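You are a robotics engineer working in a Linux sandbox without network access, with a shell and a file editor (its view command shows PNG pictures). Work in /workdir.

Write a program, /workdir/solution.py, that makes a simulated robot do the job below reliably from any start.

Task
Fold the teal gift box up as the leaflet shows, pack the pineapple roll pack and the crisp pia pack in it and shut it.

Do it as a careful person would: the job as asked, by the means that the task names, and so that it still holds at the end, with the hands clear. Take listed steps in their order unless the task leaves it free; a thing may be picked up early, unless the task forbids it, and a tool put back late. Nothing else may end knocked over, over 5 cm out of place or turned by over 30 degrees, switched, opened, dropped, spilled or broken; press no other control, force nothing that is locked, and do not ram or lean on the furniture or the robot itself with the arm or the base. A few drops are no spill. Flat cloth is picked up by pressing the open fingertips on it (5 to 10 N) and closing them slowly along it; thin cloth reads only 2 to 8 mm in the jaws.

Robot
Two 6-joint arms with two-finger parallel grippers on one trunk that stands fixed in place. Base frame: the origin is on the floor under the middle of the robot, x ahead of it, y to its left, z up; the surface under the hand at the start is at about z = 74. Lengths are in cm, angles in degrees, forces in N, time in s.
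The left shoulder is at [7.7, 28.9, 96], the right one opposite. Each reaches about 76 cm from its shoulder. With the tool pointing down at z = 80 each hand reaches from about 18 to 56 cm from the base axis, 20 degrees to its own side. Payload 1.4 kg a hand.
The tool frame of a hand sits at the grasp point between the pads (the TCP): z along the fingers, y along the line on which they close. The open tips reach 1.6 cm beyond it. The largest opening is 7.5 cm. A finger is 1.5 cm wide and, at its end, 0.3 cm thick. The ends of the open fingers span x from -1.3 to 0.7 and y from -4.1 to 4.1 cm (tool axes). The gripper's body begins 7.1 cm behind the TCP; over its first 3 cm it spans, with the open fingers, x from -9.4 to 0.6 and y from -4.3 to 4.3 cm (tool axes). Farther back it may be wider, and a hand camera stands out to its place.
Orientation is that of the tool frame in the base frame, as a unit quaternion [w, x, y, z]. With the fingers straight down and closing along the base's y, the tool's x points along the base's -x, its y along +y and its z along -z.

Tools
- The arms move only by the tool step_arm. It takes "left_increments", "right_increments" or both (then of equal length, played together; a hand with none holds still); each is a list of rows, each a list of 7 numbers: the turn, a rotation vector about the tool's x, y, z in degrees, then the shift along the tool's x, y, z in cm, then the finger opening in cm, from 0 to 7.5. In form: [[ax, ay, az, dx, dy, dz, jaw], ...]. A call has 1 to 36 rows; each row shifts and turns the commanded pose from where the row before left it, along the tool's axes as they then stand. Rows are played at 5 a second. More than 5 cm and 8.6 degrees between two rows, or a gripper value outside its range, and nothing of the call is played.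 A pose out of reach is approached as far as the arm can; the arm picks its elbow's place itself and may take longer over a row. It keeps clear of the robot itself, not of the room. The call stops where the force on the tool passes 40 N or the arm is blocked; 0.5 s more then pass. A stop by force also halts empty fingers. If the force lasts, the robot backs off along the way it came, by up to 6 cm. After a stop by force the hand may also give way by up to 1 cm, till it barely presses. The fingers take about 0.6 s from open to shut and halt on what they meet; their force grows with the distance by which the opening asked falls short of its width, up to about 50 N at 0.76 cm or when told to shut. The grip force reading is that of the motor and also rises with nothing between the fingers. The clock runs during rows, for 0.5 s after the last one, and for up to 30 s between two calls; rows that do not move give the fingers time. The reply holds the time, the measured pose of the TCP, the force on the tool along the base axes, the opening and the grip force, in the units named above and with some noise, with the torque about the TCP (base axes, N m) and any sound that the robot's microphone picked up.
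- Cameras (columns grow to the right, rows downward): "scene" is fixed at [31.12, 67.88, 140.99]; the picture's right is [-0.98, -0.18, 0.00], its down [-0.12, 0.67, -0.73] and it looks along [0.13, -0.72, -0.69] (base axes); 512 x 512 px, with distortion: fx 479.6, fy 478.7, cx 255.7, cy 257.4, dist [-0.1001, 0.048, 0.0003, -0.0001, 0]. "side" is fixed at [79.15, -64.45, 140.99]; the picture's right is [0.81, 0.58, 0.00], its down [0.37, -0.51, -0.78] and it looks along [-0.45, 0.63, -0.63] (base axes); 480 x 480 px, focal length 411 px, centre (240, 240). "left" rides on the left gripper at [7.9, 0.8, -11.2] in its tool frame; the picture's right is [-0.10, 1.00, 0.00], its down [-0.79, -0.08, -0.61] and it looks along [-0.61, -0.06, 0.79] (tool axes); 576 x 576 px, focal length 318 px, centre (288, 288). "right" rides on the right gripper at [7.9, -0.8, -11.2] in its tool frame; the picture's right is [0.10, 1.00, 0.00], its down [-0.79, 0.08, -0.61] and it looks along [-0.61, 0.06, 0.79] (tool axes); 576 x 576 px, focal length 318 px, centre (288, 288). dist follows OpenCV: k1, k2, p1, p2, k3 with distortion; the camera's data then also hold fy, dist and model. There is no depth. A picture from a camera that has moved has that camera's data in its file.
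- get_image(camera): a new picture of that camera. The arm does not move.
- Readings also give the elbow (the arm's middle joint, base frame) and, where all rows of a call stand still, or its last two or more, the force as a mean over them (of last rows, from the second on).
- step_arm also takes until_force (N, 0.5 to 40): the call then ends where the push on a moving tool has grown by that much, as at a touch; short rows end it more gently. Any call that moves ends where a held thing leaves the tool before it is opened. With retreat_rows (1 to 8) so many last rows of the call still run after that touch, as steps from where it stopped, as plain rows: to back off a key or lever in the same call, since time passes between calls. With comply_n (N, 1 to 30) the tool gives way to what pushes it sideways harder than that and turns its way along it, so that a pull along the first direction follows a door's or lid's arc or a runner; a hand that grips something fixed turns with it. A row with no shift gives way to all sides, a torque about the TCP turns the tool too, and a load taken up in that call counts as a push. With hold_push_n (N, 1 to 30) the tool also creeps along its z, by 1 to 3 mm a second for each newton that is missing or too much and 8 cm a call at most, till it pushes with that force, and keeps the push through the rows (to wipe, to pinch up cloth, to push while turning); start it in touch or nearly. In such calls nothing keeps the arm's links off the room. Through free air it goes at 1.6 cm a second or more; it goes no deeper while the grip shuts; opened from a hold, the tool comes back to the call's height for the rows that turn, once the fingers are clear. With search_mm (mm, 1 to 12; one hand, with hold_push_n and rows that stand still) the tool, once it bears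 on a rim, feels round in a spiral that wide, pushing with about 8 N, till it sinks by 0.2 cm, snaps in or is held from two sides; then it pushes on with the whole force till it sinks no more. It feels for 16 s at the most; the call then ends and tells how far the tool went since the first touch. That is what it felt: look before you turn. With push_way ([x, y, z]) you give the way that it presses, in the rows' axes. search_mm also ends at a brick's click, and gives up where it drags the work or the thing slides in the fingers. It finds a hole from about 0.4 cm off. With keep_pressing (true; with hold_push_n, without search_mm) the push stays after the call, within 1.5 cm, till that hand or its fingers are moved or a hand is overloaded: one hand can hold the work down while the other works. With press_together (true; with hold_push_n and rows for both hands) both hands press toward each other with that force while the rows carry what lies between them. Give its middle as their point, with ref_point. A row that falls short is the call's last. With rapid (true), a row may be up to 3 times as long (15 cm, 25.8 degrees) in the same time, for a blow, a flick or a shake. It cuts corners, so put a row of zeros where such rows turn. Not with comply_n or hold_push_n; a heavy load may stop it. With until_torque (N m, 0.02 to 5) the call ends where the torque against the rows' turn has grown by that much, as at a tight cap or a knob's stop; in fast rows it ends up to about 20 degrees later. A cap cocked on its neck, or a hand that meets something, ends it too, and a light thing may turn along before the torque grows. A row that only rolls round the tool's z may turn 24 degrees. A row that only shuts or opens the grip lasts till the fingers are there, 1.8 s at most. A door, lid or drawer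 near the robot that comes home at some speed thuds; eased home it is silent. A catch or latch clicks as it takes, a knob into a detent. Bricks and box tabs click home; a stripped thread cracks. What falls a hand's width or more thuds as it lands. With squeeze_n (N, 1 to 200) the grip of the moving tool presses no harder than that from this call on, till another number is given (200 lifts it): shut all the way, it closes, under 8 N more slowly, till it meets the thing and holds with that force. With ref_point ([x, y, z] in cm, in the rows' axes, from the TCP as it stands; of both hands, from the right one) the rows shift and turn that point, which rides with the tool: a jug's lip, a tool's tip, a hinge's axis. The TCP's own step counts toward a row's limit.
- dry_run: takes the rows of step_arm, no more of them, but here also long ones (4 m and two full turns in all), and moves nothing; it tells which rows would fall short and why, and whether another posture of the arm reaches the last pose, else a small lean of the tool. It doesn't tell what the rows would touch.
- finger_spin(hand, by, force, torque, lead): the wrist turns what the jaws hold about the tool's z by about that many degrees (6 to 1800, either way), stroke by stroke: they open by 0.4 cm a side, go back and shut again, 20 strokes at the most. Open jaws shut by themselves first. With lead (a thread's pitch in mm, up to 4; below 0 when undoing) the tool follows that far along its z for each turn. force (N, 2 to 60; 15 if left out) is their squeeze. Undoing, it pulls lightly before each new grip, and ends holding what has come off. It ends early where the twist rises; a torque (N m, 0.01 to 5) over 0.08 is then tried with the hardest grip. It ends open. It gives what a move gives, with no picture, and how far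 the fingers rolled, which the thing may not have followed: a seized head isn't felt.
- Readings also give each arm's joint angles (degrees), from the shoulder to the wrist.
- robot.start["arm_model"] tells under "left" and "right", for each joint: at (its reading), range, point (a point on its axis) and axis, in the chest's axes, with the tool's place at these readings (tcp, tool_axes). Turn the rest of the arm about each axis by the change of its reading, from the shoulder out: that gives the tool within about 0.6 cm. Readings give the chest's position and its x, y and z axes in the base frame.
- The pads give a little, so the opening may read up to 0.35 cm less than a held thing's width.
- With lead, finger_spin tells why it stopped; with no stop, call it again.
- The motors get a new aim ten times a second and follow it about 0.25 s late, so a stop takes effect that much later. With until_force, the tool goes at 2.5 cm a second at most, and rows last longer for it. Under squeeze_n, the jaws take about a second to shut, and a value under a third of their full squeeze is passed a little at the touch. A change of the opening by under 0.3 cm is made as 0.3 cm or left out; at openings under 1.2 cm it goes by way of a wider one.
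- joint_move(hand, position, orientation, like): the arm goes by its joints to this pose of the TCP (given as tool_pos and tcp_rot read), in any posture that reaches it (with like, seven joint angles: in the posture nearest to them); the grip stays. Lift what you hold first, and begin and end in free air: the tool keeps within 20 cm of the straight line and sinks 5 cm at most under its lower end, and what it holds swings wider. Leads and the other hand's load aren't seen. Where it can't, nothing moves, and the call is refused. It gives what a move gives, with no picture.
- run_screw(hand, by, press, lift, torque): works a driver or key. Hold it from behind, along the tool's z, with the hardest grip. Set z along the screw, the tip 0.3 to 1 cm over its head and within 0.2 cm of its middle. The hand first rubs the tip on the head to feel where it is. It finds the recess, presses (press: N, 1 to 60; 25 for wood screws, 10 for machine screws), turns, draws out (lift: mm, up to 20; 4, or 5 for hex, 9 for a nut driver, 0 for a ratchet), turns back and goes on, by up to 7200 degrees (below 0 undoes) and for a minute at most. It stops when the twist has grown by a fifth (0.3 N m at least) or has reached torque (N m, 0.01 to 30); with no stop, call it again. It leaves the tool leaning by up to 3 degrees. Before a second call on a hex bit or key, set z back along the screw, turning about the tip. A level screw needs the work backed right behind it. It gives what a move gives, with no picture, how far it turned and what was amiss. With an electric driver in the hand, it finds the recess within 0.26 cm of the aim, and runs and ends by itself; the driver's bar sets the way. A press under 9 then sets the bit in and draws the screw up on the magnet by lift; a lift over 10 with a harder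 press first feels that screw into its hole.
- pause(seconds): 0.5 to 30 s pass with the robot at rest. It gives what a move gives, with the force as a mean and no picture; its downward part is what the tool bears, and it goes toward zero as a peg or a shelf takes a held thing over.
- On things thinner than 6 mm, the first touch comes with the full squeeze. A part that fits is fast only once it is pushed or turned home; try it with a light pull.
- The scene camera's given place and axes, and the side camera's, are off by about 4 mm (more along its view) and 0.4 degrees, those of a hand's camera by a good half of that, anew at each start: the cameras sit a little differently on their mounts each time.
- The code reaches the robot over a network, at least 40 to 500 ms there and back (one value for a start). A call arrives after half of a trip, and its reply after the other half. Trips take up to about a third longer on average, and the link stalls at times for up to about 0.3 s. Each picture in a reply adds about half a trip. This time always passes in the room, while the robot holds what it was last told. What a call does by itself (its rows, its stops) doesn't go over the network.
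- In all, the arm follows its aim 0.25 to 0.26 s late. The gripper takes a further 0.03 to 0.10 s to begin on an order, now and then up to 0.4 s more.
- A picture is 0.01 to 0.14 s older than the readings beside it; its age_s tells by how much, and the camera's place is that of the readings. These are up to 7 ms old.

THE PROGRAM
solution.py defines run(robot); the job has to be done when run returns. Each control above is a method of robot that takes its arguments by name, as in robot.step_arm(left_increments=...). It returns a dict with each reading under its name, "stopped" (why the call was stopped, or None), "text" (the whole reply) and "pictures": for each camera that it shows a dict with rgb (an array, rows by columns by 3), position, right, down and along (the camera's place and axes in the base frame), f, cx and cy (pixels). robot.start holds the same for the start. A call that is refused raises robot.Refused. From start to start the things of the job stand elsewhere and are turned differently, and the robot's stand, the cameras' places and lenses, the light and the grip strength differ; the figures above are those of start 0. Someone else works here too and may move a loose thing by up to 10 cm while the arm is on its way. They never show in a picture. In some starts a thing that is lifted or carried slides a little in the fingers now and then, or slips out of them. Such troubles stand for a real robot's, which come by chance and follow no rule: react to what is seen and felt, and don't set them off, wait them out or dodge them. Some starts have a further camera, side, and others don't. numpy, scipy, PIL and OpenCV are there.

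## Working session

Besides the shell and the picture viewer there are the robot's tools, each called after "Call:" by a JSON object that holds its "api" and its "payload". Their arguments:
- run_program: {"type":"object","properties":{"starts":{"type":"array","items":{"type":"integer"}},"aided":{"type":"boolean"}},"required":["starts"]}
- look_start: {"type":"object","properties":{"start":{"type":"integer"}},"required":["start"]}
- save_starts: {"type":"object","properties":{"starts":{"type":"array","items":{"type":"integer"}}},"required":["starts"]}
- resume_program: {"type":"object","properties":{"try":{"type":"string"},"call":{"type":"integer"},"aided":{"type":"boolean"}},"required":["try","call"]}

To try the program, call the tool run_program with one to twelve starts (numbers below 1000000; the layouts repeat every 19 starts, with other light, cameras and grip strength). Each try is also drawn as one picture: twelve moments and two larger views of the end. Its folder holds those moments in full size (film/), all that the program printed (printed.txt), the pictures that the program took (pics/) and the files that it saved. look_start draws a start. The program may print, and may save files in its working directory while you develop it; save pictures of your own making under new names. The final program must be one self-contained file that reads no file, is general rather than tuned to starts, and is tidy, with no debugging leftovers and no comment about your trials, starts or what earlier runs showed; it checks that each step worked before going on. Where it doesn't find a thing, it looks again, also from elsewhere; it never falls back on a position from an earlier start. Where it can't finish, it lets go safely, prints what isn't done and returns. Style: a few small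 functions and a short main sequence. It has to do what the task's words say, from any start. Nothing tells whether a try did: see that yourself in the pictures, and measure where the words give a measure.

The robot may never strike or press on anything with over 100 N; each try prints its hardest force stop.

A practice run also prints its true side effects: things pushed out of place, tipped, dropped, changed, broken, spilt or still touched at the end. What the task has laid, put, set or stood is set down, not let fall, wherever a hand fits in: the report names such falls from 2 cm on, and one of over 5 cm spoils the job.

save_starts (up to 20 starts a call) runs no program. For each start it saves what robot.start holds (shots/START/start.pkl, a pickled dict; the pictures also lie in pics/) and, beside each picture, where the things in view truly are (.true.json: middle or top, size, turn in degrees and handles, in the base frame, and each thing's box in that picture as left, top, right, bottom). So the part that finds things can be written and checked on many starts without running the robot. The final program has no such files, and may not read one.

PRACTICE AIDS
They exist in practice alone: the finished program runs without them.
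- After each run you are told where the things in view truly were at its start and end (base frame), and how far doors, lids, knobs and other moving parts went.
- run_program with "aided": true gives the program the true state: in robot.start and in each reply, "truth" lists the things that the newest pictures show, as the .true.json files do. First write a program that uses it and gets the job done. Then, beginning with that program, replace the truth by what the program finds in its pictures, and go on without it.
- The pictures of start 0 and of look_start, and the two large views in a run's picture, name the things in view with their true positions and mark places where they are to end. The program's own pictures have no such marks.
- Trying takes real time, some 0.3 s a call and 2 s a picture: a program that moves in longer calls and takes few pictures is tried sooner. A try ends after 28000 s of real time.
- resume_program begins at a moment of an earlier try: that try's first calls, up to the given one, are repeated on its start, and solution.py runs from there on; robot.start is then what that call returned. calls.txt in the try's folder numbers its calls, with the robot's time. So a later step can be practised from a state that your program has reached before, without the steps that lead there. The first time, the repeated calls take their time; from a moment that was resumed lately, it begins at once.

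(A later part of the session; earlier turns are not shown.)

Call:
{"api": "run_program", "payload": {"starts": [19,20,21,24,26,28,32,33], "aided": true}}

```text
start 19: the program ran to its end; ended at 1236 s after 674 calls; force stops 0; side effects: none; picture: runs/123_start19/film.png
truly, at the start (base frame, cm): teal gift box middle [40.6, -2.6, 74.1], turned -77.0 degrees; pineapple roll pack middle [43.1, 26.3, 74.9], turned -55.0 degrees; teal gift box inside top [41.0, -2.5, 74.3], turned -77.0 degrees; crisp pia pack middle [38.5, -33.0, 74.9], turned 35.0 degrees; teal gift box left front ear middle [29.7, 5.8, 74.1], turned to -0.0 degrees (shut 90.0, open 0.0); teal gift box right front ear middle [34.4, -14.9, 74.1], turned to -0.0 degrees (shut 90.0, open 0.0); teal gift box left outer wall middle [38.1, 8.5, 74.1], turned to -0.0 degrees (shut 90.0, open 0.0); teal gift box left wall top middle [37.3, 11.8, 74.1], turned to 0.0 degrees (shut 90.0, open 0.0); teal gift box left inner wall middle [36.6, 15.0, 74.1], turned to 0.0 degrees (shut 90.0, open 0.0); teal gift box right wall top middle [43.9, -17.0, 74.1], turned to 0.0 degrees (shut 90.0, open 0.0); teal gift box right inner wall middle [44.6, -20.3, 74.1], turned to 0.0 degrees (shut 90.0, open 0.0); teal gift box right outer wall middle [43.1, -13.7, 74.1], turned to -0.0 degrees (shut 90.0, open 0.0); teal gift box front wall middle [31.9, -4.6, 74.1], turned to 0.0 degrees (shut 90.0, open 0.0); teal gift box left back ear middle [46.9, 9.7, 74.1], turned to 0.0 degrees (shut 90.0, open 0.0); teal gift box back wall middle [49.4, -0.6, 74.1], turned to -0.0 degrees (shut 90.0, open 0.0); teal gift box right back ear middle [51.6, -11.0, 74.1], turned to 0.0 degrees (shut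 90.0, open 0.0)
truly, at the end (base frame, cm): teal gift box middle [29.7, -2.3, 74.1], turned -52.0 degrees; pineapple roll pack middle [29.8, -1.4, 75.2], turned 38.0 degrees; teal gift box inside top [30.0, -2.0, 74.3], turned -52.0 degrees; crisp pia pack middle [30.2, -1.8, 77.0], turned 38.0 degrees; teal gift box right lid wing middle [34.6, -7.6, 83.7], turned to 88.3 degrees (shut 90.0, open 0.0); teal gift box tuck flap middle [26.8, -4.5, 89.8], turned to 49.1 degrees (shut 90.0, open 0.0); teal gift box right wall top middle [34.7, -8.6, 80.3], turned to 88.3 degrees (shut 90.0, open 0.0); teal gift box right outer wall middle [34.9, -8.8, 77.2], turned to 89.5 degrees (shut 90.0, open 0.0); teal gift box left lid wing middle [25.8, 3.6, 83.7], turned to 94.1 degrees (shut 90.0, open 0.0); teal gift box lid middle [31.6, -0.8, 84.9], turned to 34.7 degrees (shut 90.0, open 0.0); teal gift box left wall top middle [24.7, 4.0, 80.3], turned to 86.5 degrees (shut 90.0, open 0.0); teal gift box front wall middle [25.1, -5.9, 77.2], turned to 89.6 degrees (shut 90.0, open 0.0); teal gift box left outer wall middle [24.5, 4.3, 77.2], turned to 89.6 degrees (shut 90.0, open 0.0); teal gift box left inner wall middle [25.0, 3.7, 77.3], turned to 92.8 degrees (shut 90.0, open 0.0); teal gift box back wall middle [34.3, 1.4, 77.2], turned to 91.2 degrees (shut 90.0, open 0.0)
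truly, parts that move: teal gift box left front ear turns from 90 (shut) to 0 (open) degrees: -0 at the start, -25.6 to 156.4 on the way, 89.5 at the end; teal gift box right front ear turns from 90 (shut) to 0 (open) degrees: -0 at the start, -24.6 to 156.2 on the way, 89.5 at the end; teal gift box left outer wall turns from 90 (shut) to 0 (open) degrees: -0 at the start, -0.1 to 90.4 on the way, 89.6 at the end; teal gift box left wall top turns from 90 (shut) to 0 (open) degrees: 0 at the start, 0 to 98.5 on the way, 86.5 at the end; teal gift box left inner wall turns from 90 (shut) to 0 (open) degrees: 0 at the start, 0 to 98.5 on the way, 92.8 at the end; teal gift box right wall top turns from 90 (shut) to 0 (open) degrees: 0 at the start, 0 to 99.1 on the way, 88.3 at the end; teal gift box right inner wall turns from 90 (shut) to 0 (open) degrees: 0 at the start, 0 to 91.7 on the way, 91.1 at the end; teal gift box right outer wall turns from 90 (shut) to 0 (open) degrees: -0 at the start, -0.1 to 90.4 on the way, 89.5 at the end
Trouble while trying to shut the lid: the tuck flap has slipped from the finger
Trouble while trying to shut the lid: the tuck flap has slipped from the finger
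Trouble while trying to shut the lid: the tuck flap has slipped from the finger
STOP in close_box could not shut the lid

start 20: the program ran to its end; ended at 1052 s after 641 calls; force stops 0; side effects: none; picture: runs/123_start20/film.png
truly, at the start (base frame, cm): teal gift box middle [39.1, 0.3, 74.1], turned -118.0 degrees; pineapple roll pack middle [50.3, 37.1, 74.9], turned -175.0 degrees; teal gift box inside top [39.4, 0.2, 74.3], turned -118.0 degrees; crisp pia pack middle [29.6, -30.7, 74.9], turned 137.0 degrees; teal gift box right wall top middle [32.1, -12.7, 74.1], turned to 0.0 degrees (shut 90.0, open 0.0); teal gift box right inner wall middle [30.6, -15.7, 74.1], turned to 0.0 degrees (shut 90.0, open 0.0); teal gift box right outer wall middle [33.7, -9.7, 74.1], turned to -0.0 degrees (shut 90.0, open 0.0); teal gift box right front ear middle [26.3, -4.9, 74.1], turned to -0.0 degrees (shut 90.0, open 0.0); teal gift box right back ear middle [41.9, -13.2, 74.1], turned to 0.0 degrees (shut 90.0, open 0.0); teal gift box front wall middle [31.2, 4.5, 74.1], turned to 0.0 degrees (shut 90.0, open 0.0); teal gift box back wall middle [47.0, -3.9, 74.1], turned to -0.0 degrees (shut 90.0, open 0.0); teal gift box right lid wing middle [50.4, -16.4, 74.1], turned to 0.0 degrees (shut 90.0, open 0.0); teal gift box lid middle [54.7, -8.0, 74.1], turned to -0.0 degrees (shut 90.0, open 0.0); teal gift box left outer wall middle [44.4, 10.4, 74.1], turned to -0.0 degrees (shut 90.0, open 0.0); teal gift box left front ear middle [36.3, 13.9, 74.1], turned to -0.0 degrees (shut 90.0, open 0.0); teal gift box left back ear middle [51.8, 5.6, 74.1], turned to 0.0 degrees (shut 90.0, open 0.0)
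truly, at the end (base frame, cm): teal gift box left wall top middle [44.0, 8.5, 80.3], turned to 83.2 degrees (shut 90.0, open 0.0); teal gift box right wall top middle [45.7, -7.4, 80.3], turned to 86.2 degrees (shut 90.0, open 0.0); teal gift box left outer wall middle [43.9, 8.8, 77.2], turned to 89.6 degrees (shut 90.0, open 0.0); teal gift box left inner wall middle [44.0, 8.1, 77.3], turned to 96.1 degrees (shut 90.0, open 0.0); teal gift box left lid wing middle [44.1, 7.6, 77.8], turned to 92.3 degrees (shut 90.0, open 0.0); teal gift box right outer wall middle [45.8, -7.8, 77.2], turned to 89.6 degrees (shut 90.0, open 0.0); teal gift box right inner wall middle [45.7, -7.1, 77.3], turned to 93.1 degrees (shut 90.0, open 0.0); teal gift box right lid wing middle [45.6, -6.4, 77.8], turned to 95.5 degrees (shut 90.0, open 0.0); teal gift box lid middle [44.9, 0.5, 80.0], turned to 91.1 degrees (shut 90.0, open 0.0); teal gift box front wall middle [38.9, -0.1, 77.2], turned to 89.2 degrees (shut 90.0, open 0.0); teal gift box back wall middle [50.6, 1.2, 77.2], turned to 91.2 degrees (shut 90.0, open 0.0)
truly, parts that move: teal gift box right wall top turns from 90 (shut) to 0 (open) degrees: 0 at the start, 0 to 99.4 on the way, 86.2 at the end; teal gift box right inner wall turns from 90 (shut) to 0 (open) degrees: 0 at the start, 0 to 106.4 on the way, 93.1 at the end; teal gift box right outer wall turns from 90 (shut) to 0 (open) degrees: -0 at the start, -0.1 to 90.4 on the way, 89.6 at the end; teal gift box right front ear turns from 90 (shut) to 0 (open) degrees: -0 at the start, -25.7 to 155.3 on the way, 89.5 at the end; teal gift box right back ear turns from 90 (shut) to 0 (open) degrees: 0 at the start, -22.5 to 158 on the way, 89.5 at the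 end; teal gift box front wall turns from 90 (shut) to 0 (open) degrees: 0 at the start, 0 to 147.1 on the way, 89.2 at the end; teal gift box back wall turns from 90 (shut) to 0 (open) degrees: -0 at the start, -0 to 146.4 on the way, 91.2 at the end; teal gift box right lid wing turns from 90 (shut) to 0 (open) degrees: 0 at the start, -5.1 to 172 on the way, 95.5 at the end

start 21: the program ran to its end; ended at 1212 s after 739 calls; force stops 0; side effects: none; picture: runs/123_start21/film.png
truly, at the start (base frame, cm): teal gift box middle [33.9, 9.9, 74.1], turned -100.0 degrees; pineapple roll pack middle [54.3, 34.4, 74.9], turned 66.0 degrees; teal gift box inside top [34.3, 9.9, 74.3], turned -100.0 degrees; crisp pia pack middle [30.1, -18.4, 74.9], turned -28.0 degrees; teal gift box right wall top middle [31.3, -4.6, 74.1], turned to 0.0 degrees (shut 90.0, open 0.0); teal gift box right inner wall middle [30.7, -7.9, 74.1], turned to 0.0 degrees (shut 90.0, open 0.0); teal gift box right front ear middle [23.3, 1.0, 74.1], turned to -0.0 degrees (shut 90.0, open 0.0); teal gift box right outer wall middle [31.9, -1.3, 74.1], turned to -0.0 degrees (shut 90.0, open 0.0); teal gift box right back ear middle [40.7, -2.1, 74.1], turned to 0.0 degrees (shut 90.0, open 0.0); teal gift box front wall middle [25.1, 11.5, 74.1], turned to 0.0 degrees (shut 90.0, open 0.0); teal gift box back wall middle [42.7, 8.3, 74.1], turned to -0.0 degrees (shut 90.0, open 0.0); teal gift box right lid wing middle [49.8, -2.5, 74.1], turned to 0.0 degrees (shut 90.0, open 0.0); teal gift box left front ear middle [27.1, 21.9, 74.1], turned to -0.0 degrees (shut 90.0, open 0.0); teal gift box left outer wall middle [35.9, 21.1, 74.1], turned to -0.0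 degrees (shut 90.0, open 0.0); teal gift box lid middle [51.4, 6.8, 74.1], turned to -0.0 degrees (shut 90.0, open 0.0); teal gift box left back ear middle [44.4, 18.8, 74.1], turned to 0.0 degrees (shut 90.0, open 0.0)
truly, at the end (base frame, cm): teal gift box middle [33.9, -1.2, 74.1], turned -65.0 degrees; pineapple roll pack middle [34.3, -0.5, 75.2], turned 22.0 degrees; teal gift box inside top [34.3, -1.0, 74.3], turned -65.0 degrees; crisp pia pack middle [34.5, -0.9, 77.0], turned 24.0 degrees; teal gift box right lid wing middle [37.1, -7.4, 83.2], turned to 94.2 degrees (shut 90.0, open 0.0); teal gift box tuck flap middle [29.9, -3.0, 89.0], turned to 48.8 degrees (shut 90.0, open 0.0); teal gift box right wall top middle [37.3, -8.4, 80.3], turned to 86.0 degrees (shut 90.0, open 0.0); teal gift box left lid wing middle [31.2, 5.3, 83.2], turned to 94.4 degrees (shut 90.0, open 0.0); teal gift box left wall top middle [30.6, 6.1, 80.3], turned to 84.7 degrees (shut 90.0, open 0.0); teal gift box right outer wall middle [37.4, -8.8, 77.2], turned to 89.6 degrees (shut 90.0, open 0.0); teal gift box lid middle [35.8, -0.3, 84.6], turned to 39.5 degrees (shut 90.0, open 0.0); teal gift box left outer wall middle [30.4, 6.4, 77.2], turned to 89.6 degrees (shut 90.0, open 0.0); teal gift box left inner wall middle [30.7, 5.8, 77.3], turned to 94.6 degrees (shut 90.0, open 0.0); teal gift box front wall middle [28.5, -3.6, 77.2], turned to 89.6 degrees (shut 90.0, open 0.0); teal gift box back wall middle [39.2, 1.3, 77.2], turned to 91.2 degrees (shut 90.0, open 0.0)
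truly, parts that move: teal gift box right wall top turns from 90 (shut) to 0 (open) degrees: 0 at the start, 0 to 98.4 on the way, 86 at the end; teal gift box right inner wall turns from 90 (shut) to 0 (open) degrees: 0 at the start, 0 to 107.7 on the way, 93.3 at the end; teal gift box right front ear turns from 90 (shut) to 0 (open) degrees: -0 at the start, -25.4 to 154.8 on the way, 89.5 at the end; teal gift box right outer wall turns from 90 (shut) to 0 (open) degrees: -0 at the start, -0.1 to 90.4 on the way, 89.6 at the end; teal gift box right back ear turns from 90 (shut) to 0 (open) degrees: 0 at the start, -22.5 to 159.5 on the way, 89.5 at the end; teal gift box front wall turns from 90 (shut) to 0 (open) degrees: 0 at the start, 0 to 147.4 on the way, 89.6 at the end; teal gift box back wall turns from 90 (shut) to 0 (open) degrees: -0 at the start, -0 to 146.1 on the way, 91.2 at the end; teal gift box right lid wing turns from 90 (shut) to 0 (open) degrees: 0 at the start, -4.9 to 172 on the way, 94.2 at the end
Trouble while trying to shut the lid: the tuck flap has slipped from the finger
Trouble while trying to shut the lid: the tuck flap has slipped from the finger
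Trouble while trying to shut the lid: the tuck flap has slipped from the finger
STOP in close_box could not shut the lid

start 24: the program ran to its end; ended at 1205 s after 710 calls; force stops 0; side effects: none; picture: runs/123_start24/film.png
truly, at the start (base frame, cm): teal gift box middle [31.3, 11.2, 74.1], turned -72.0 degrees; pineapple roll pack middle [36.8, 38.0, 74.9], turned 74.0 degrees; teal gift box inside top [31.7, 11.4, 74.3], turned -72.0 degrees; crisp pia pack middle [31.4, -27.5, 74.9], turned -92.0 degrees; teal gift box right front ear middle [26.3, -1.6, 74.1], turned to -0.0 degrees (shut 90.0, open 0.0); teal gift box left outer wall middle [27.8, 22.1, 74.1], turned to -0.0 degrees (shut 90.0, open 0.0); teal gift box left back ear middle [36.4, 24.1, 74.1], turned to 0.0 degrees (shut 90.0, open 0.0); teal gift box left wall top middle [26.7, 25.3, 74.1], turned to 0.0 degrees (shut 90.0, open 0.0); teal gift box left inner wall middle [25.7, 28.4, 74.1], turned to 0.0 degrees (shut 90.0, open 0.0); teal gift box right wall top middle [36.0, -2.8, 74.1], turned to 0.0 degrees (shut 90.0, open 0.0); teal gift box right outer wall middle [34.9, 0.4, 74.1], turned to -0.0 degrees (shut 90.0, open 0.0); teal gift box right inner wall middle [37.0, -6.0, 74.1], turned to 0.0 degrees (shut 90.0, open 0.0); teal gift box back wall middle [39.9, 14.1, 74.1], turned to -0.0 degrees (shut 90.0, open 0.0); teal gift box left front ear middle [19.6, 18.5, 74.1], turned to -0.0 degrees (shut 90.0, open 0.0); teal gift box front wall middle [22.9, 8.4, 74.1], turned to 0.0 degrees (shut 90.0, open 0.0); teal gift box left lid wing middle [45.3, 25.8, 74.1], turned to 0.0 degrees (shut 90.0, open 0.0)
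truly, at the end (base frame, cm): teal gift box middle [32.8, -2.3, 74.1], turned -57.0 degrees; pineapple roll pack middle [32.9, -1.5, 75.2], turned 30.0 degrees; teal gift box inside top [33.1, -2.1, 74.3], turned -57.0 degrees; crisp pia pack middle [33.3, -1.8, 77.0], turned -147.0 degrees; teal gift box tuck flap middle [29.7, -4.3, 89.7], turned to 49.4 degrees (shut 90.0, open 0.0); teal gift box right lid wing middle [37.2, -8.1, 83.6], turned to 88.3 degrees (shut 90.0, open 0.0); teal gift box right wall top middle [37.2, -9.0, 80.3], turned to 87.0 degrees (shut 90.0, open 0.0); teal gift box left lid wing middle [29.3, 3.9, 83.6], turned to 92.1 degrees (shut 90.0, open 0.0); teal gift box right outer wall middle [37.4, -9.3, 77.2], turned to 89.6 degrees (shut 90.0, open 0.0); teal gift box lid middle [34.8, -1.0, 84.9], turned to 34.8 degrees (shut 90.0, open 0.0); teal gift box left wall top middle [28.4, 4.4, 80.3], turned to 87.2 degrees (shut 90.0, open 0.0); teal gift box front wall middle [27.9, -5.5, 77.2], turned to 89.6 degrees (shut 90.0, open 0.0); teal gift box left outer wall middle [28.2, 4.7, 77.2], turned to 89.6 degrees (shut 90.0, open 0.0); teal gift box left inner wall middle [28.6, 4.1, 77.3], turned to 92.1 degrees (shut 90.0, open 0.0); teal gift box back wall middle [37.7, 0.9, 77.2], turned to 91.2 degrees (shut 90.0, open 0.0)
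truly, parts that move: teal gift box right front ear turns from 90 (shut) to 0 (open) degrees: -0 at the start, -26 to 154.2 on the way, 89.5 at the end; teal gift box left outer wall turns from 90 (shut) to 0 (open) degrees: -0 at the start, -0.1 to 90.4 on the way, 89.6 at the end; teal gift box left back ear turns from 90 (shut) to 0 (open) degrees: 0 at the start, -24.9 to 161.8 on the way, 89.5 at the end; teal gift box left wall top turns from 90 (shut) to 0 (open) degrees: 0 at the start, 0 to 98.7 on the way, 87.2 at the end; teal gift box left inner wall turns from 90 (shut) to 0 (open) degrees: 0 at the start, 0 to 107.5 on the way, 92.1 at the end; teal gift box right wall top turns from 90 (shut) to 0 (open) degrees: 0 at the start, 0 to 98.5 on the way, 87 at the end; teal gift box right outer wall turns from 90 (shut) to 0 (open) degrees: -0 at the start, -0.1 to 90.4 on the way, 89.6 at the end; teal gift box right inner wall turns from 90 (shut) to 0 (open) degrees: 0 at the start, 0 to 106.9 on the way, 92.3 at the end
Trouble while trying to shut the lid: the tuck flap has slipped from the finger
Trouble while trying to shut the lid: the tuck flap has slipped from the finger
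Trouble while trying to shut the lid: the tuck flap has slipped from the finger
STOP in close_box could not shut the lid

start 26: the program ran to its end; ended at 1054 s after 672 calls; force stops 1, the hardest at 40 N; side effects: none; picture: runs/123_start26/film.png
truly, at the start (base frame, cm): teal gift box middle [48.2, 6.4, 74.1], turned -158.0 degrees; pineapple roll pack middle [41.9, 35.2, 74.9], turned -12.0 degrees; teal gift box inside top [48.4, 6.1, 74.3], turned -158.0 degrees; crisp pia pack middle [41.4, -30.1, 74.9], turned 67.0 degrees; teal gift box right front ear middle [35.1, 10.6, 74.1], turned to -0.0 degrees (shut 90.0, open 0.0); teal gift box front wall middle [44.8, 14.7, 74.1], turned to 0.0 degrees (shut 90.0, open 0.0); teal gift box right outer wall middle [37.7, 2.1, 74.1], turned to -0.0 degrees (shut 90.0, open 0.0); teal gift box right wall top middle [34.5, 0.8, 74.1], turned to 0.0 degrees (shut 90.0, open 0.0); teal gift box right inner wall middle [31.5, -0.5, 74.1], turned to 0.0 degrees (shut 90.0, open 0.0); teal gift box left front ear middle [54.7, 18.6, 74.1], turned to -0.0 degrees (shut 90.0, open 0.0); teal gift box right back ear middle [41.8, -5.8, 74.1], turned to 0.0 degrees (shut 90.0, open 0.0); teal gift box left outer wall middle [58.8, 10.8, 74.1], turned to -0.0 degrees (shut 90.0, open 0.0); teal gift box back wall middle [51.6, -1.9, 74.1], turned to -0.0 degrees (shut 90.0, open 0.0); teal gift box left wall top middle [61.9, 12.0, 74.1], turned to 0.0 degrees (shut 90.0, open 0.0); teal gift box right lid wing middle [46.3, -13.7, 74.1], turned to 0.0 degrees (shut 90.0, open 0.0); teal gift box left inner wall middle [65.0, 13.3, 74.1], turned to 0.0 degrees (shut 90.0, open 0.0)
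truly, at the end (base frame, cm): teal gift box left wall top middle [42.4, 7.8, 80.3], turned to 87.0 degrees (shut 90.0, open 0.0); teal gift box right wall top middle [44.3, -8.1, 80.3], turned to 86.7 degrees (shut 90.0, open 0.0); teal gift box left outer wall middle [42.4, 8.2, 77.2], turned to 89.6 degrees (shut 90.0, open 0.0); teal gift box right outer wall middle [44.4, -8.4, 77.2], turned to 89.6 degrees (shut 90.0, open 0.0); teal gift box left inner wall middle [42.5, 7.5, 77.3], turned to 92.4 degrees (shut 90.0, open 0.0); teal gift box left lid wing middle [42.6, 6.7, 77.8], turned to 97.6 degrees (shut 90.0, open 0.0); teal gift box right inner wall middle [44.3, -7.7, 77.3], turned to 92.6 degrees (shut 90.0, open 0.0); teal gift box right lid wing middle [44.2, -6.9, 77.8], turned to 98.3 degrees (shut 90.0, open 0.0); teal gift box lid middle [43.4, -0.1, 80.0], turned to 91.1 degrees (shut 90.0, open 0.0); teal gift box front wall middle [37.5, -0.8, 77.2], turned to 89.2 degrees (shut 90.0, open 0.0); teal gift box back wall middle [49.2, 0.6, 77.2], turned to 91.2 degrees (shut 90.0, open 0.0)
truly, parts that move: teal gift box right front ear turns from 90 (shut) to 0 (open) degrees: -0 at the start, -26.8 to 154.1 on the way, 89.5 at the end; teal gift box front wall turns from 90 (shut) to 0 (open) degrees: 0 at the start, 0 to 147.6 on the way, 89.2 at the end; teal gift box right outer wall turns from 90 (shut) to 0 (open) degrees: -0 at the start, -0.1 to 90.4 on the way, 89.6 at the end; teal gift box right wall top turns from 90 (shut) to 0 (open) degrees: 0 at the start, 0 to 98.5 on the way, 86.7 at the end; teal gift box right inner wall turns from 90 (shut) to 0 (open) degrees: 0 at the start, 0 to 105.8 on the way, 92.6 at the end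; teal gift box left front ear turns from 90 (shut) to 0 (open) degrees: -0 at the start, -26.9 to 153.7 on the way, 89.5 at the end; teal gift box right back ear turns from 90 (shut) to 0 (open) degrees: 0 at the start, -23.6 to 155.8 on the way, 89.5 at the end; teal gift box left outer wall turns from 90 (shut) to 0 (open) degrees: -0 at the start, -0 to 90.4 on the way, 89.6 at the end
Trouble while trying to lift the back wall: stopped in row 4 (right hand): the force on the tool passed its limit at 40 N (the readings are from after the stop); the commanded pose is now the measured one

start 28: the program ran to its end; ended at 1319 s after 700 calls; force stops 1, the hardest at 40 N; side effects: none; picture: runs/123_start28/film.png
truly, at the start (base frame, cm): teal gift box middle [33.3, 13.9, 74.1], turned -105.0 degrees; pineapple roll pack middle [38.6, 42.9, 74.9], turned -148.0 degrees; teal gift box inside top [33.7, 13.8, 74.3], turned -105.0 degrees; crisp pia pack middle [37.6, -31.3, 74.9], turned 93.0 degrees; teal gift box right inner wall middle [28.6, -3.6, 74.1], turned to 0.0 degrees (shut 90.0, open 0.0); teal gift box right wall top middle [29.5, -0.3, 74.1], turned to 0.0 degrees (shut 90.0, open 0.0); teal gift box right outer wall middle [30.3, 2.9, 74.1], turned to -0.0 degrees (shut 90.0, open 0.0); teal gift box right front ear middle [22.0, 6.0, 74.1], turned to -0.0 degrees (shut 90.0, open 0.0); teal gift box right back ear middle [39.1, 1.4, 74.1], turned to 0.0 degrees (shut 90.0, open 0.0); teal gift box left front ear middle [27.6, 26.5, 74.1], turned to -0.0 degrees (shut 90.0, open 0.0); teal gift box left outer wall middle [36.3, 24.9, 74.1], turned to -0.0 degrees (shut 90.0, open 0.0); teal gift box left wall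 top middle [37.2, 28.2, 74.1], turned to 0.0 degrees (shut 90.0, open 0.0); teal gift box left inner wall middle [38.0, 31.4, 74.1], turned to 0.0 degrees (shut 90.0, open 0.0); teal gift box front wall middle [24.7, 16.3, 74.1], turned to 0.0 degrees (shut 90.0, open 0.0); teal gift box right lid wing middle [48.1, 0.2, 74.1], turned to 0.0 degrees (shut 90.0, open 0.0); teal gift box back wall middle [42.0, 11.6, 74.1], turned to -0.0 degrees (shut 90.0, open 0.0)
truly, at the end (base frame, cm): pineapple roll pack middle [45.6, 1.3, 75.2], turned 173.0 degrees; teal gift box inside top [45.7, 1.1, 74.3], turned -95.0 degrees; crisp pia pack middle [45.7, 0.7, 77.0], turned 174.0 degrees; teal gift box left lid wing middle [46.0, 8.0, 82.8], turned to 95.4 degrees (shut 90.0, open 0.0); teal gift box tuck flap middle [40.3, 1.5, 88.1], turned to 50.5 degrees (shut 90.0, open 0.0); teal gift box left wall top middle [46.0, 9.1, 80.3], turned to 85.8 degrees (shut 90.0, open 0.0); teal gift box right lid wing middle [44.7, -6.0, 82.8], turned to 92.6 degrees (shut 90.0, open 0.0); teal gift box right wall top middle [44.6, -6.9, 80.3], turned to 88.4 degrees (shut 90.0, open 0.0); teal gift box left outer wall middle [46.0, 9.4, 77.2], turned to 89.6 degrees (shut 90.0, open 0.0); teal gift box left inner wall middle [46.0, 8.7, 77.3], turned to 93.5 degrees (shut 90.0, open 0.0); teal gift box right outer wall middle [44.6, -7.2, 77.2], turned to 89.6 degrees (shut 90.0, open 0.0); teal gift box right inner wall middle [44.6, -6.5, 77.3], turned to 90.9 degrees (shut 90.0, open 0.0); teal gift box lid middle [47.0, 0.9, 84.3], turned to 43.7 degrees (shut 90.0, open 0.0); teal gift box front wall middle [39.4, 1.6, 77.2], turned to 89.6 degrees (shut 90.0, open 0.0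); teal gift box back wall middle [51.1, 0.6, 77.2], turned to 91.2 degrees (shut 90.0, open 0.0)
truly, parts that move: teal gift box right inner wall turns from 90 (shut) to 0 (open) degrees: 0 at the start, 0 to 108.2 on the way, 90.9 at the end; teal gift box right wall top turns from 90 (shut) to 0 (open) degrees: 0 at the start, 0 to 98.7 on the way, 88.4 at the end; teal gift box right outer wall turns from 90 (shut) to 0 (open) degrees: -0 at the start, -0.1 to 90.4 on the way, 89.6 at the end; teal gift box right front ear turns from 90 (shut) to 0 (open) degrees: -0 at the start, -27.2 to 153 on the way, 89.5 at the end; teal gift box right back ear turns from 90 (shut) to 0 (open) degrees: 0 at the start, -23.3 to 153.2 on the way, 89.5 at the end; teal gift box left front ear turns from 90 (shut) to 0 (open) degrees: -0 at the start, -26.5 to 155.5 on the way, 89.5 at the end; teal gift box left outer wall turns from 90 (shut) to 0 (open) degrees: -0 at the start, -0.1 to 90.4 on the way, 89.6 at the end; teal gift box left wall top turns from 90 (shut) to 0 (open) degrees: 0 at the start, 0 to 99.1 on the way, 85.8 at the end
Trouble while trying to lift the back wall: stopped in row 4 (right hand): the force on the tool passed its limit at 40 N (the readings are from after the stop); the commanded pose is now the measured one
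Trouble while trying to shut the lid: the tuck flap has slipped from the finger
Trouble while trying to shut the lid: the tuck flap has slipped from the finger
Trouble while trying to shut the lid: the tuck flap has slipped from the finger
STOP in close_box could not shut the lid

start 32: the program ran to its end; ended at 1095 s after 707 calls; force stops 0; side effects: none; picture: runs/123_start32/film.png
truly, at the start (base frame, cm): teal gift box middle [39.0, 6.1, 74.1], turned -84.0 degrees; pineapple roll pack middle [51.3, 38.8, 74.9], turned 54.0 degrees; teal gift box inside top [39.4, 6.2, 74.3], turned -84.0 degrees; crisp pia pack middle [45.7, -29.1, 74.9], turned -45.0 degrees; teal gift box left front ear middle [29.1, 15.8, 74.1], turned to -0.0 degrees (shut 90.0, open 0.0); teal gift box left outer wall middle [37.8, 17.5, 74.1], turned to -0.0 degrees (shut 90.0, open 0.0); teal gift box left wall top middle [37.5, 20.8, 74.1], turned to 0.0 degrees (shut 90.0, open 0.0); teal gift box left inner wall middle [37.1, 24.1, 74.1], turned to 0.0 degrees (shut 90.0, open 0.0); teal gift box front wall middle [30.1, 5.2, 74.1], turned to 0.0 degrees (shut 90.0, open 0.0); teal gift box left back ear middle [46.7, 17.6, 74.1], turned to 0.0 degrees (shut 90.0, open 0.0); teal gift box back wall middle [47.9, 7.0, 74.1], turned to -0.0 degrees (shut 90.0, open 0.0); teal gift box right front ear middle [31.3, -5.3, 74.1], turned to -0.0 degrees (shut 90.0, open 0.0); teal gift box right outer wall middle [40.2, -5.2, 74.1], turned to -0.0 degrees (shut 90.0, open 0.0); teal gift box left lid wing middle [55.8, 17.4, 74.1], turned to 0.0 degrees (shut 90.0, open 0.0); teal gift box right wall top middle [40.5, -8.6, 74.1], turned to 0.0 degrees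 (shut 90.0, open 0.0); teal gift box right back ear middle [48.9, -3.5, 74.1], turned to 0.0 degrees (shut 90.0, open 0.0)
truly, at the end (base frame, cm): teal gift box middle [34.1, -1.9, 74.1], turned -63.0 degrees; pineapple roll pack middle [34.6, -1.4, 75.2], turned 26.0 degrees; teal gift box inside top [34.5, -1.7, 74.3], turned -63.0 degrees; crisp pia pack middle [34.7, -1.5, 77.0], turned 27.0 degrees; teal gift box right lid wing middle [37.5, -8.1, 83.2], turned to 93.3 degrees (shut 90.0, open 0.0); teal gift box tuck flap middle [30.2, -3.9, 88.9], turned to 48.2 degrees (shut 90.0, open 0.0); teal gift box right wall top middle [37.8, -9.1, 80.3], turned to 88.9 degrees (shut 90.0, open 0.0); teal gift box left lid wing middle [31.1, 4.5, 83.2], turned to 92.5 degrees (shut 90.0, open 0.0); teal gift box right outer wall middle [37.9, -9.4, 77.2], turned to 89.6 degrees (shut 90.0, open 0.0); teal gift box lid middle [35.9, -1.0, 84.6], turned to 39.8 degrees (shut 90.0, open 0.0); teal gift box left wall top middle [30.5, 5.2, 80.3], turned to 78.2 degrees (shut 90.0, open 0.0); teal gift box left outer wall middle [30.3, 5.5, 77.2], turned to 89.7 degrees (shut 90.0, open 0.0); teal gift box left inner wall middle [30.6, 4.9, 77.4], turned to 101.0 degrees (shut 90.0, open 0.0); teal gift box front wall middle [28.8, -4.6, 77.2], turned to 89.6 degrees (shut 90.0, open 0.0); teal gift box back wall middle [39.3, 0.7, 77.2], turned to 91.2 degrees (shut 90.0, open 0.0)
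truly, parts that move: teal gift box left front ear turns from 90 (shut) to 0 (open) degrees: -0 at the start, -22.2 to 157.4 on the way, 89.5 at the end; teal gift box left outer wall turns from 90 (shut) to 0 (open) degrees: -0 at the start, -0.1 to 90.5 on the way, 89.7 at the end; teal gift box left wall top turns from 90 (shut) to 0 (open) degrees: 0 at the start, -0.2 to 80.4 on the way, 78.2 at the end; teal gift box left inner wall turns from 90 (shut) to 0 (open) degrees: 0 at the start, 0 to 125.7 on the way, 101 at the end; teal gift box front wall turns from 90 (shut) to 0 (open) degrees: 0 at the start, 0 to 146 on the way, 89.6 at the end; teal gift box left back ear turns from 90 (shut) to 0 (open) degrees: 0 at the start, -24.4 to 162.6 on the way, 89.5 at the end; teal gift box back wall turns from 90 (shut) to 0 (open) degrees: -0 at the start, -0 to 146.5 on the way, 91.2 at the end; teal gift box right front ear turns from 90 (shut) to 0 (open) degrees: -0 at the start, -26.3 to 156.6 on the way, 89.5 at the end
Trouble while trying to shut the lid: the tuck flap has slipped from the finger
Trouble while trying to shut the lid: the tuck flap has slipped from the finger
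Trouble while trying to shut the lid: the tuck flap has slipped from the finger
STOP in close_box could not shut the lid

start 33: the program ran to its end; ended at 981 s after 669 calls; force stops 0; side effects: none; picture: runs/123_start33/film.png
truly, at the start (base frame, cm): teal gift box middle [43.9, 5.7, 74.1], turned -108.0 degrees; pineapple roll pack middle [61.5, 30.3, 74.9], turned -22.0 degrees; teal gift box inside top [44.3, 5.5, 74.3], turned -108.0 degrees; crisp pia pack middle [43.2, -22.9, 74.9], turned 22.0 degrees; teal gift box left front ear middle [38.8, 18.5, 74.1], turned to -0.0 degrees (shut 90.0, open 0.0); teal gift box right inner wall middle [38.2, -11.5, 74.1], turned to 0.0 degrees (shut 90.0, open 0.0); teal gift box left inner wall middle [49.5, 22.9, 74.1], turned to 0.0 degrees (shut 90.0, open 0.0); teal gift box left wall top middle [48.5, 19.7, 74.1], turned to 0.0 degrees (shut 90.0, open 0.0); teal gift box right wall top middle [39.3, -8.4, 74.1], turned to 0.0 degrees (shut 90.0, open 0.0)
truly, at the end (base frame, cm): teal gift box left wall top middle [42.3, 7.4, 80.3], turned to 84.7 degrees (shut 90.0, open 0.0); teal gift box right wall top middle [44.5, -8.4, 80.3], turned to 86.1 degrees (shut 90.0, open 0.0); teal gift box left outer wall middle [42.2, 7.8, 77.2], turned to 89.6 degrees (shut 90.0, open 0.0); teal gift box left inner wall middle [42.3, 7.1, 77.3], turned to 94.6 degrees (shut 90.0, open 0.0); teal gift box right outer wall middle [44.5, -8.8, 77.2], turned to 89.6 degrees (shut 90.0, open 0.0); teal gift box right lid wing middle [44.4, -7.5, 77.8], turned to 93.9 degrees (shut 90.0, open 0.0); teal gift box right inner wall middle [44.4, -8.1, 77.3], turned to 93.2 degrees (shut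 90.0, open 0.0); teal gift box front wall middle [37.5, -1.3, 77.2], turned to 89.2 degrees (shut 90.0, open 0.0); teal gift box lid middle [43.4, -0.5, 80.0], turned to 91.1 degrees (shut 90.0, open 0.0)
truly, parts that move: teal gift box left front ear turns from 90 (shut) to 0 (open) degrees: -0 at the start, -26.1 to 157.1 on the way, 89.5 at the end; teal gift box right inner wall turns from 90 (shut) to 0 (open) degrees: 0 at the start, 0 to 107.6 on the way, 93.2 at the end; teal gift box left inner wall turns from 90 (shut) to 0 (open) degrees: 0 at the start, 0 to 108.3 on the way, 94.6 at the end; teal gift box left wall top turns from 90 (shut) to 0 (open) degrees: 0 at the start, 0 to 98.1 on the way, 84.7 at the end; teal gift box right wall top turns from 90 (shut) to 0 (open) degrees: 0 at the start, 0 to 99 on the way, 86.1 at the end; teal gift box left outer wall turns from 90 (shut) to 0 (open) degrees: -0 at the start, -0.1 to 90.4 on the way, 89.6 at the end; teal gift box front wall turns from 90 (shut) to 0 (open) degrees: 0 at the start, 0 to 147.3 on the way, 89.2 at the end; teal gift box right outer wall turns from 90 (shut) to 0 (open) degrees: -0 at the start, -0.1 to 90.4 on the way, 89.6 at the end
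```

```bash
cd /workdir; dev/lc 123 | grep -vE 'hold_tuck|== STOP' | awk '/^---/{n=0} {n++; if(n<=8) print}' | sed -E 's/ (F|B)=[^ ]*//g'
```

```text
--- 123_start19
== close_box after call 585 t=1040.0
#598 bend_tuck [41.8 0.2 1.6] tilt 2.0 tk=86.
#613 guide_tuck [37.5 -0.6 15.3] lid=13/9 tk=98/49
#623 close_box [36.5 -0.5 18. ] lid=10. tk=50.
#634 guide_tuck [35.2 -0.7 21.3] lid=43. tk=118/49
#644 close_box [32.7 -1.1 29.8] lid=25/22 tk=47.
#653 back_up [32.4 -1.2 29.5] lid=32. tk=50.
--- 123_start20
== close_box after call 572 t=912.5
#585 bend_tuck [43.1 0.6 4.4] tk=88.
#598 guide_tuck [44. 0.4 9.6] lid=26. tk=115/101
#605 guide_tuck [44.8 0.4 8.4] lid=41. tk=105.
#612 back_up [44.9 0.6 8.2] lid=41/38 tk=105.
#618 guide_tuck [45. 0.6 7.3] lid=57/53 tk=120?/113
#623 guide_tuck [45. 0.6 7. ] lid=68. tk=117?/114
--- 123_start21
== close_box after call 652 t=1034.2
#665 bend_tuck [43.5 0.3 1.7] tk=90/84
#680 guide_tuck [40.3 -0.3 16.9] lid=19/14 tk=123/49
#690 close_box [39.4 -0.3 19.5] lid=16/13 tk=48.
#700 guide_tuck [38.8 -0.4 21. ] lid=51. tk=116/49
#710 close_box [36.4 -0.6 26.1] lid=31/29 tk=29/49
#718 back_up [36.2 -0.8 26.6] lid=38. tk=46/49
--- 123_start24
== close_box after call 620 t=1018.1
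#633 bend_tuck [43.3 0.5 -0. ] tk=87.
#648 guide_tuck [39.6 -0.6 18.6] lid=11/9 tk=109/49
#658 close_box [38.6 -0.5 22.1] lid=10/7 tk=49.
#668 guide_tuck [37.6 -0.8 24.7] lid=43. tk=119?/50
#678 close_box [35. -1.6 30. ] lid=25. tk=38/49
#689 back_up [34.6 -1.9 28.6] lid=33/30 tk=39/50
--- 123_start26
== close_box after call 603 t=919.7
#615 bend_tuck [42.8 0.1 6. ] tk=87.
#629 guide_tuck [43.3 -0.1 9.4] lid=25. tk=111.
#634 guide_tuck [43.3 -0.1 9.5] lid=30. tk=116.
#641 back_up [43.2 -0.1 9.1] lid=30. tk=116.
#648 guide_tuck [43.2 -0.1 9.4] lid=52/48 tk=116.
#654 guide_tuck [43.3 -0.2 9.4] lid=66/64 tk=116?.
--- 123_start28
== close_box after call 612 t=1122.0
#625 bend_tuck [43.1 0.3 2.8] tilt 2.0 tk=86.
#639 guide_tuck [45.6 0.3 6.8] lid=39. tk=71.
#649 close_box [45.7 0.3 7.1] lid=22. tk=50.
#659 guide_tuck [46.5 0.5 4.8] lid=62. tk=54.
#669 close_box [46.6 0.5 4.9] lid=38/36 tk=49.
#679 back_up [46.2 0.4 2. ] lid=42/49 tk=50.
--- 123_start32
== close_box after call 621 t=928.3
#634 bend_tuck [43. -0.2 0.5] tk=92/84
#648 guide_tuck [39.5 -1. 15.7] lid=18. tk=120/48
#658 close_box [38.5 -1. 19.3] lid=17/13 tk=47.
#668 guide_tuck [37.7 -1.2 21.3] lid=53/50 tk=116?/48
#678 close_box [35.2 -1.7 27.9] lid=32/29 tk=46.
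#686 back_up [34.8 -1.8 25.7] lid=36/41 tk=48.
--- 123_start33
== close_box after call 599 t=852.3
#612 bend_tuck [41.7 0.2 6. ] tilt 2.0 tk=86.
#626 guide_tuck [42.9 -0.4 9.7] lid=28. tk=102.
#633 guide_tuck [43.5 -0.5 9.9] lid=36. tk=116.
#639 back_up [43.3 -0.5 8.8] lid=34. tk=116.
#644 guide_tuck [43.3 -0.5 9.2] lid=52/48 tk=116/121
#651 guide_tuck [43.4 -0.5 8.6] lid=66. tk=114?/121
```

```bash
cd /workdir && dev/ll 123 24 620 650 | cut -c1-200; echo; dev/ll 123 26 615 630 | cut -c1-200
```

```text
621 hold_tuck:545 R at [6.3 -11.2 19.6] err [0 0.1 -0.1] w 4.98/0 F [-7 -1 -1] gap 0.6
622 hold_tuck:546 R at [6.2 -4.1 19.9] err [-0.1 0.2 0.2] w 4.98/0 F [-4 -1 0] gap 0.7
623 hold_tuck:547 R at [6.5 -4.4 19.6] err [0.2 -0.1 -0.1] w 4.98/0 F [1 0 1] gap 0.9
624 clamp:61 R at [6.6 -4.4 19.6] err [0.3 -0.1 -0.1] w 0.19/59 F [0 -1 2] gap 0.9
625 hold_tuck:549 R at [6.5 -4.5 19.5] err [0.2 -0.2 -0.1] w 0.19/60 F [-2 0 5] gap 3.2
#626 hold_tuck:550 [43.2 0.4 -1.4] d[-0.2 -0.1 -0.4] q0.79 LT=81/87 LI=98/92 RT=81/87 RI=98/92 LW=92 RW=92 tk=5.
630 bend_tuck:584 R at [3.5 -4.2 17.5] err [-0.3 0.1 -0.2] w 0.23/60 F [0 -1 5] gap 3.5
631 bend_tuck:585 R at [3.9 -4.3 17.6] err [0.1 0 -0.1] w 0.23/60 F [-4 0 4] gap 2.7
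#633 bend_tuck:587 [43.3 0.5 0] d[-0.3 0 0] q0.80 LT=81/87 LI=98/92 RT=81/87 RI=98/92 LW=92 RW=92 tk=87.
637 catch_tuck:622 L at [5 1.6 19] err [0.1 -0.4 0.3] w 5.78/0 F [-7 2 -1] gap 0.6
638 catch_tuck:623 L at [5.2 1.9 18.6] err [0.3 -0.1 -0.1] w 5.78/0 F [5 -1 1] gap 0.8
639 catch_tuck:623 L at [4.9 2.1 18.5] err [0 0.1 -0.2] w 5.78/0 F [5 -1 0] gap 1.0
640 catch_tuck:625 L at [5.4 1.8 17.9] err [0.5 -0.2 0.4] w 5.78/0 F [5 0 6] gap 2.6
641 catch_tuck:626 L at [5.2 1.6 16.7] err [1.2 -0.4 0.8] w 5.36/0 F [6 0 6] gap 2.5 R at [3.9 -4.5 17.8] err [0.3 0 0.1] w 6.54/1 F [-1 -1 0] gap 0.6
642 catch_tuck:628 R at [-0.3 -9 17.6] err [0.1 0 -0.3] w 6.54/0 F [2 1 -4] gap 1.1
643 withdraw:53 R at [-9.3 -25.6 22.7] err [-0.1 -0.1 -0.3] w 7.45/0 F [-4 1 -2] gap 0.5
644 guide_tuck:644 L at [2.6 2.6 13.2] err [0.4 0.6 -1.6] w 4.33/0 F [5 0 -1] gap 0.9
645 guide_tuck:646 L at [2.3 2.4 14.4] err [0.2 0.4 -0.4] w 4.33/0 F [4 -1 -1] gap 1.4
646 guide_tuck:646 L at [2.2 2.2 14.7] err [0.1 0.2 -0.1] w 4.33/0 F [2 0 -2] gap 2.1
#648 guide_tuck:649 [39.6 -0.6 18.6] d[-0.1 -0.2 -0.4] q0.73 LT=81/87 LI=98/92 RT=81/87 RI=98/92 lid=11/9 LW=92 RW=92/85 tk=109/49

#615 bend_tuck:587 [42.8 0.1 6] d[0.1 0 0] q0.75 LT=81/87 LI=98/92 RT=81/87 RI=98/93 LW=98 RW=99 tk=87.
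619 catch_tuck:622 L at [4.7 2 19.1] err [-0.2 -0.1 0.4] w 5.81/0 F [-4 2 -1] gap 0.9
620 catch_tuck:623 L at [4.9 2.1 18.7] err [0 0.1 0] w 5.81/0 F [-6 2 -1] gap 1.0
621 catch_tuck:625 L at [4.8 1.9 17.5] err [0 -0.2 0.1] w 5.81/0 F [1 0 5] gap 2.9
622 catch_tuck:626 L at [3.9 1.9 16.6] err [-0.1 -0.1 0.7] w 5.41/0 F [3 1 5] gap 1.9 R at [3.4 -4.3 18.7] err [-0.2 0 1] w 6.49/0 F [-1 0 2] gap 1.6
623 catch_tuck:628 R at [-0.3 -8.7 18.5] err [0 0.1 0.7] w 6.49/0 F [1 1 -4] gap 0.4
624 withdraw:53 R at [-11.3 -23.9 22.7] err [0 0.2 -0.3] w 7.39/0 F [-2 2 -2] gap 0.5
625 guide_tuck:644 L at [1.5 1.7 15.2] err [-0.6 -0.3 0.4] w 4.42/1 F [3 -1 3] gap 1.5
626 guide_tuck:646 L at [1.7 1.8 14.8] err [-0.4 -0.2 0] w 4.42/0 F [0 0 6] gap 2.9
627 guide_tuck:646 L at [1.9 2 14.8] err [-0.2 0 0] w 4.42/1 F [-1 -3 5] gap 3.3
#629 guide_tuck:649 [43.3 -0.1 9.4] d[0 -0.1 0.4] q0.58 LT=81/87 LI=98/92 RT=81/87 RI=98/93 lid=25 LW=99 RW=99 tk=111.
```

```bash
cd /workdir && ls runs/123_start24/pics | grep png | tail -48 | head -24 | tr '\n' ' '; cat dev/pics.py; cat dev/geo.py
```

```text
621_scene.png 622_right.png 623_left.png 624_side.png 630_scene.png 631_right.png 632_left.png 633_side.png 648_scene.png 649_right.png 650_left.png 651_side.png 657_scene.png 658_right.png 659_left.png 660_side.png 664_scene.png 665_right.png 666_left.png 667_side.png 679_scene.png 680_right.png 681_left.png 682_side.png import sys,cv2,numpy as np
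d=sys.argv[1]; ims=[cv2.resize(cv2.imread(f'/workdir/runs/{d}/pics/{n}.png'),(480,480)) for n in sys.argv[2:]]
while len(ims)%3: ims.append(np.zeros_like(ims[0]))
cv2.imwrite('/tmp/a.png',np.vstack([np.hstack(ims[i:i+3]) for i in range(0,len(ims),3)]))
"""offline checks: hand cloud, clearances, drawings, fake robot"""
import sys,pickle; sys.path.insert(0,'/workdir/dev')
from model import *
np.set_printoptions(precision=1,suppress=True,linewidth=200)
def boxpts(lo,hi,d=.6):
    g=np.stack(np.meshgrid(*[np.linspace(a,b,max(2,int((b-a)/d)+1)) for a,b in zip(lo,hi)]),-1).reshape(-1,3); return g[((g==lo)|(g==hi)).any(1)]
def cloud(jaw,sign=1):
    C={}; F=[]
    for z in np.arange(1.6,-7.2,-.3):
        lo=np.interp(z,[-5.3,-3.3,-2,-.3,1.6],[-9.4,-6,-4,-2,-.3]); t=np.interp(z,[-7,1.6],[1.9,.3])
        for x in np.linspace(lo,.55,int((.55-lo)/.4)+2):
            for y in (0,t): F+=[(x,jaw/2+y,z),(x,-jaw/2-y,z)]
    F=np.array(F); C['tip']=F[F[:,2]>0]; C['finger']=F[F[:,2]<=0]
    C['body']=boxpts((-10,-4.3,-10.2),(.6,4.3,-7.1))
    C['motor']=np.array([(-4.7+3.3*np.cos(a),3.3*np.sin(a),z) for a in np.arange(0,6.28,.25) for z in np.arange(-24,-10,.7)])
    c=np.array([7.9,.8*sign,-11.2]); C['cam']=np.r_[c+np.array([.8,0,-1])+boxpts((-1.3,)*3,(1.3,)*3),np.linspace((-1.5,0,-15),c+(.8,0,-1),20)]
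    return C
def dist_panel(name,folds,P):
    Q=apply(np.linalg.inv(panel_pose(name,folds)),P); poly=np.array(PANELS[name][3],np.float32)
    a=poly[None]; b=np.roll(poly,-1,0)[None]; q=Q[:,None,:2]; t=np.clip(((q-a)*(b-a)).sum(2)/((b-a)**2).sum(2),0,1); d=np.linalg.norm(a+t[...,None]*(b-a)-q,axis=2).min(1)
    cr=((a[...,1]>q[...,1])!=(b[...,1]>q[...,1]))&(q[...,0]<(b-a)[...,0]*(q-a)[...,1]/((b-a)[...,1]+1e-9)+a[...,0]); d[cr.sum(1)%2==1]=0
    return np.hypot(d,Q[:,2]-.15)-.15
def clear(T,jaw,sign,folds,lim=1.):
    """T: hand in box frame"""
    out=[]
    for part,P in cloud(jaw,sign).items():
        P=apply(T,P)
        if P[:,2].min()<lim and part not in('tip','finger'): out.append(f'{part}/table {P[:,2].min():.1f}')
        for n in PANELS:
            if part in('tip','finger') and np.allclose(panel_pose(n,folds),np.eye(4)): continue
            d=dist_panel(n,folds,P).min()
            if d<lim: out.append(f'{part}/{n} {d:.1f}')
    return ', '.join(out)
def between(Ta,ja,Tb,jb):
    from scipy.spatial import cKDTree
    return cKDTree(apply(Ta,np.vstack(list(cloud(ja,1).values())))).query(apply(Tb,np.vstack(list(cloud(jb,-1).values()))))[0].min()
ST=pickle.load(open('/workdir/shots/0/start.pkl','rb'))
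ARM={s:Arm(ST,k) for s,k in((1,'left'),(-1,'right'))}
def reach(T,sign,push=(0,0,0)):
    """T in world"""
    A=ARM[sign]; q,m=A.invert(T,A.joints); q,m=A.invert(T,q); A.aim=q; A.push=np.array(push,float); O=A.order(); q2,m2=A.invert(O,q)
    cam=apply(O,(7.9,.8*sign,-11.2)); j5=A.chain(q2)[2][3]; marg=np.minimum(q2-A.low,A.high-q2)
    s=f'J{marg.argmin()+1} {marg.min():.0f}'+(f' MISS {max(m,m2):.1f}' if max(m,m2)>.2 else '')+(f' CAM {cam[0]:.1f}' if cam[0]<19.3 and cam[2]<88.5 else '')+(f' WRIST {j5[0]:.1f}' if j5[0]<19.5 and j5[1]*sign<33 else '')
    return s+(' gap %.1f'%gap(O,T)[0] if np.any(push) else '')
def draw(scenes,S=300,k=7.5):
    rows=[]
    for folds,hands in scenes:
        ims=[]
        for u,v,o in((EX,EZ,(0,10)),(-EY,EZ,(0,10)),(EX,EY,(0,0))):
            im=np.full((S,S,3),255,np.uint8); px=lambda P:np.c_[S/2+k*(P@u-o[0]),S/2-k*(P@v-o[1])].astype(np.int32)
            for T,jaw,sign in hands:
                for x,y in px(apply(T,np.vstack(list(cloud(jaw,sign).values())))): cv2.circle(im,(int(x),int(y)),1,(255,170,120) if sign>0 else (130,130,255),-1)
            for n,(_,_,_,poly) in PANELS.items(): cv2.polylines(im,[px(apply(panel_pose(n,folds),np.c_[poly,[.15]*len(poly)]))],True,(0,110,0),1,cv2.LINE_AA)
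            ims.append(im)
        rows.append(np.vstack(ims))
    cv2.imwrite('/tmp/a.png',np.hstack(rows))
def tube(a,b,r,d=.9):
    a,b=np.array(a,float),np.array(b,float); n=np.linalg.norm(b-a); z=(b-a)/n; x=np.cross(z,EX if abs(z[0])<.9 else EY); x/=np.linalg.norm(x); y=np.cross(z,x)
    A=np.arange(0,6.28,d/r); ring=np.outer(np.cos(A),x)+np.outer(np.sin(A),y)
    return np.vstack([a+t*z+r*ring for t in np.linspace(0,n,int(n/d)+2)]+[e+k*r*ring for e in (a,b) for k in (.3,.65)])
def links(A,q):
    T,ax,pv=A.chain(q); c=pv[5]+ax[5]*((pv[4]-pv[5])@ax[5]); o=pv[4]-c; o/=np.linalg.norm(o)
    return {'housing':tube(c+3*o,c+9.7*o,3.6),'wrist':tube(pv[3]-4*ax[3],pv[3]+4*ax[3],3.7),'forearm':tube(pv[3],pv[2]+5*EZ,3.7,1.5)}
def clear_all(box,T,jaw,sign,folds,lim=1.,skip=('tip',)):
    """T in world"""
    A=ARM[sign]; q=A.invert(T,A.invert(T,A.joints)[0])[0]; inv=np.linalg.inv(box); out=[]
    C={k:apply(inv@T,P) for k,P in cloud(jaw,sign).items()}; C.update({k:apply(inv,P) for k,P in links(A,q).items()})
    for part,P in C.items():
        if part in skip: continue
        if P[:,2].min()<lim and part not in('tip','finger'): out.append(f'{part}/table {P[:,2].min():.1f}')
        for n in PANELS:
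            if part in('tip','finger') and np.allclose(panel_pose(n,folds),np.eye(4)): continue
            d=dist_panel(n,folds,P).min()
            if d<lim: out.append(f'{part}/{n} {d:.1f}')
    return ', '.join(out+[reach(T,sign)])
TRAY={'back':89,'lid':1,'front':88,'left wing':14,'right wing':3,**{f'{s} {p}':a for s in('left','right') for p,a in(('front ear',90),('back ear',90),('outer',90),('top',82),('inner',97))}}
```

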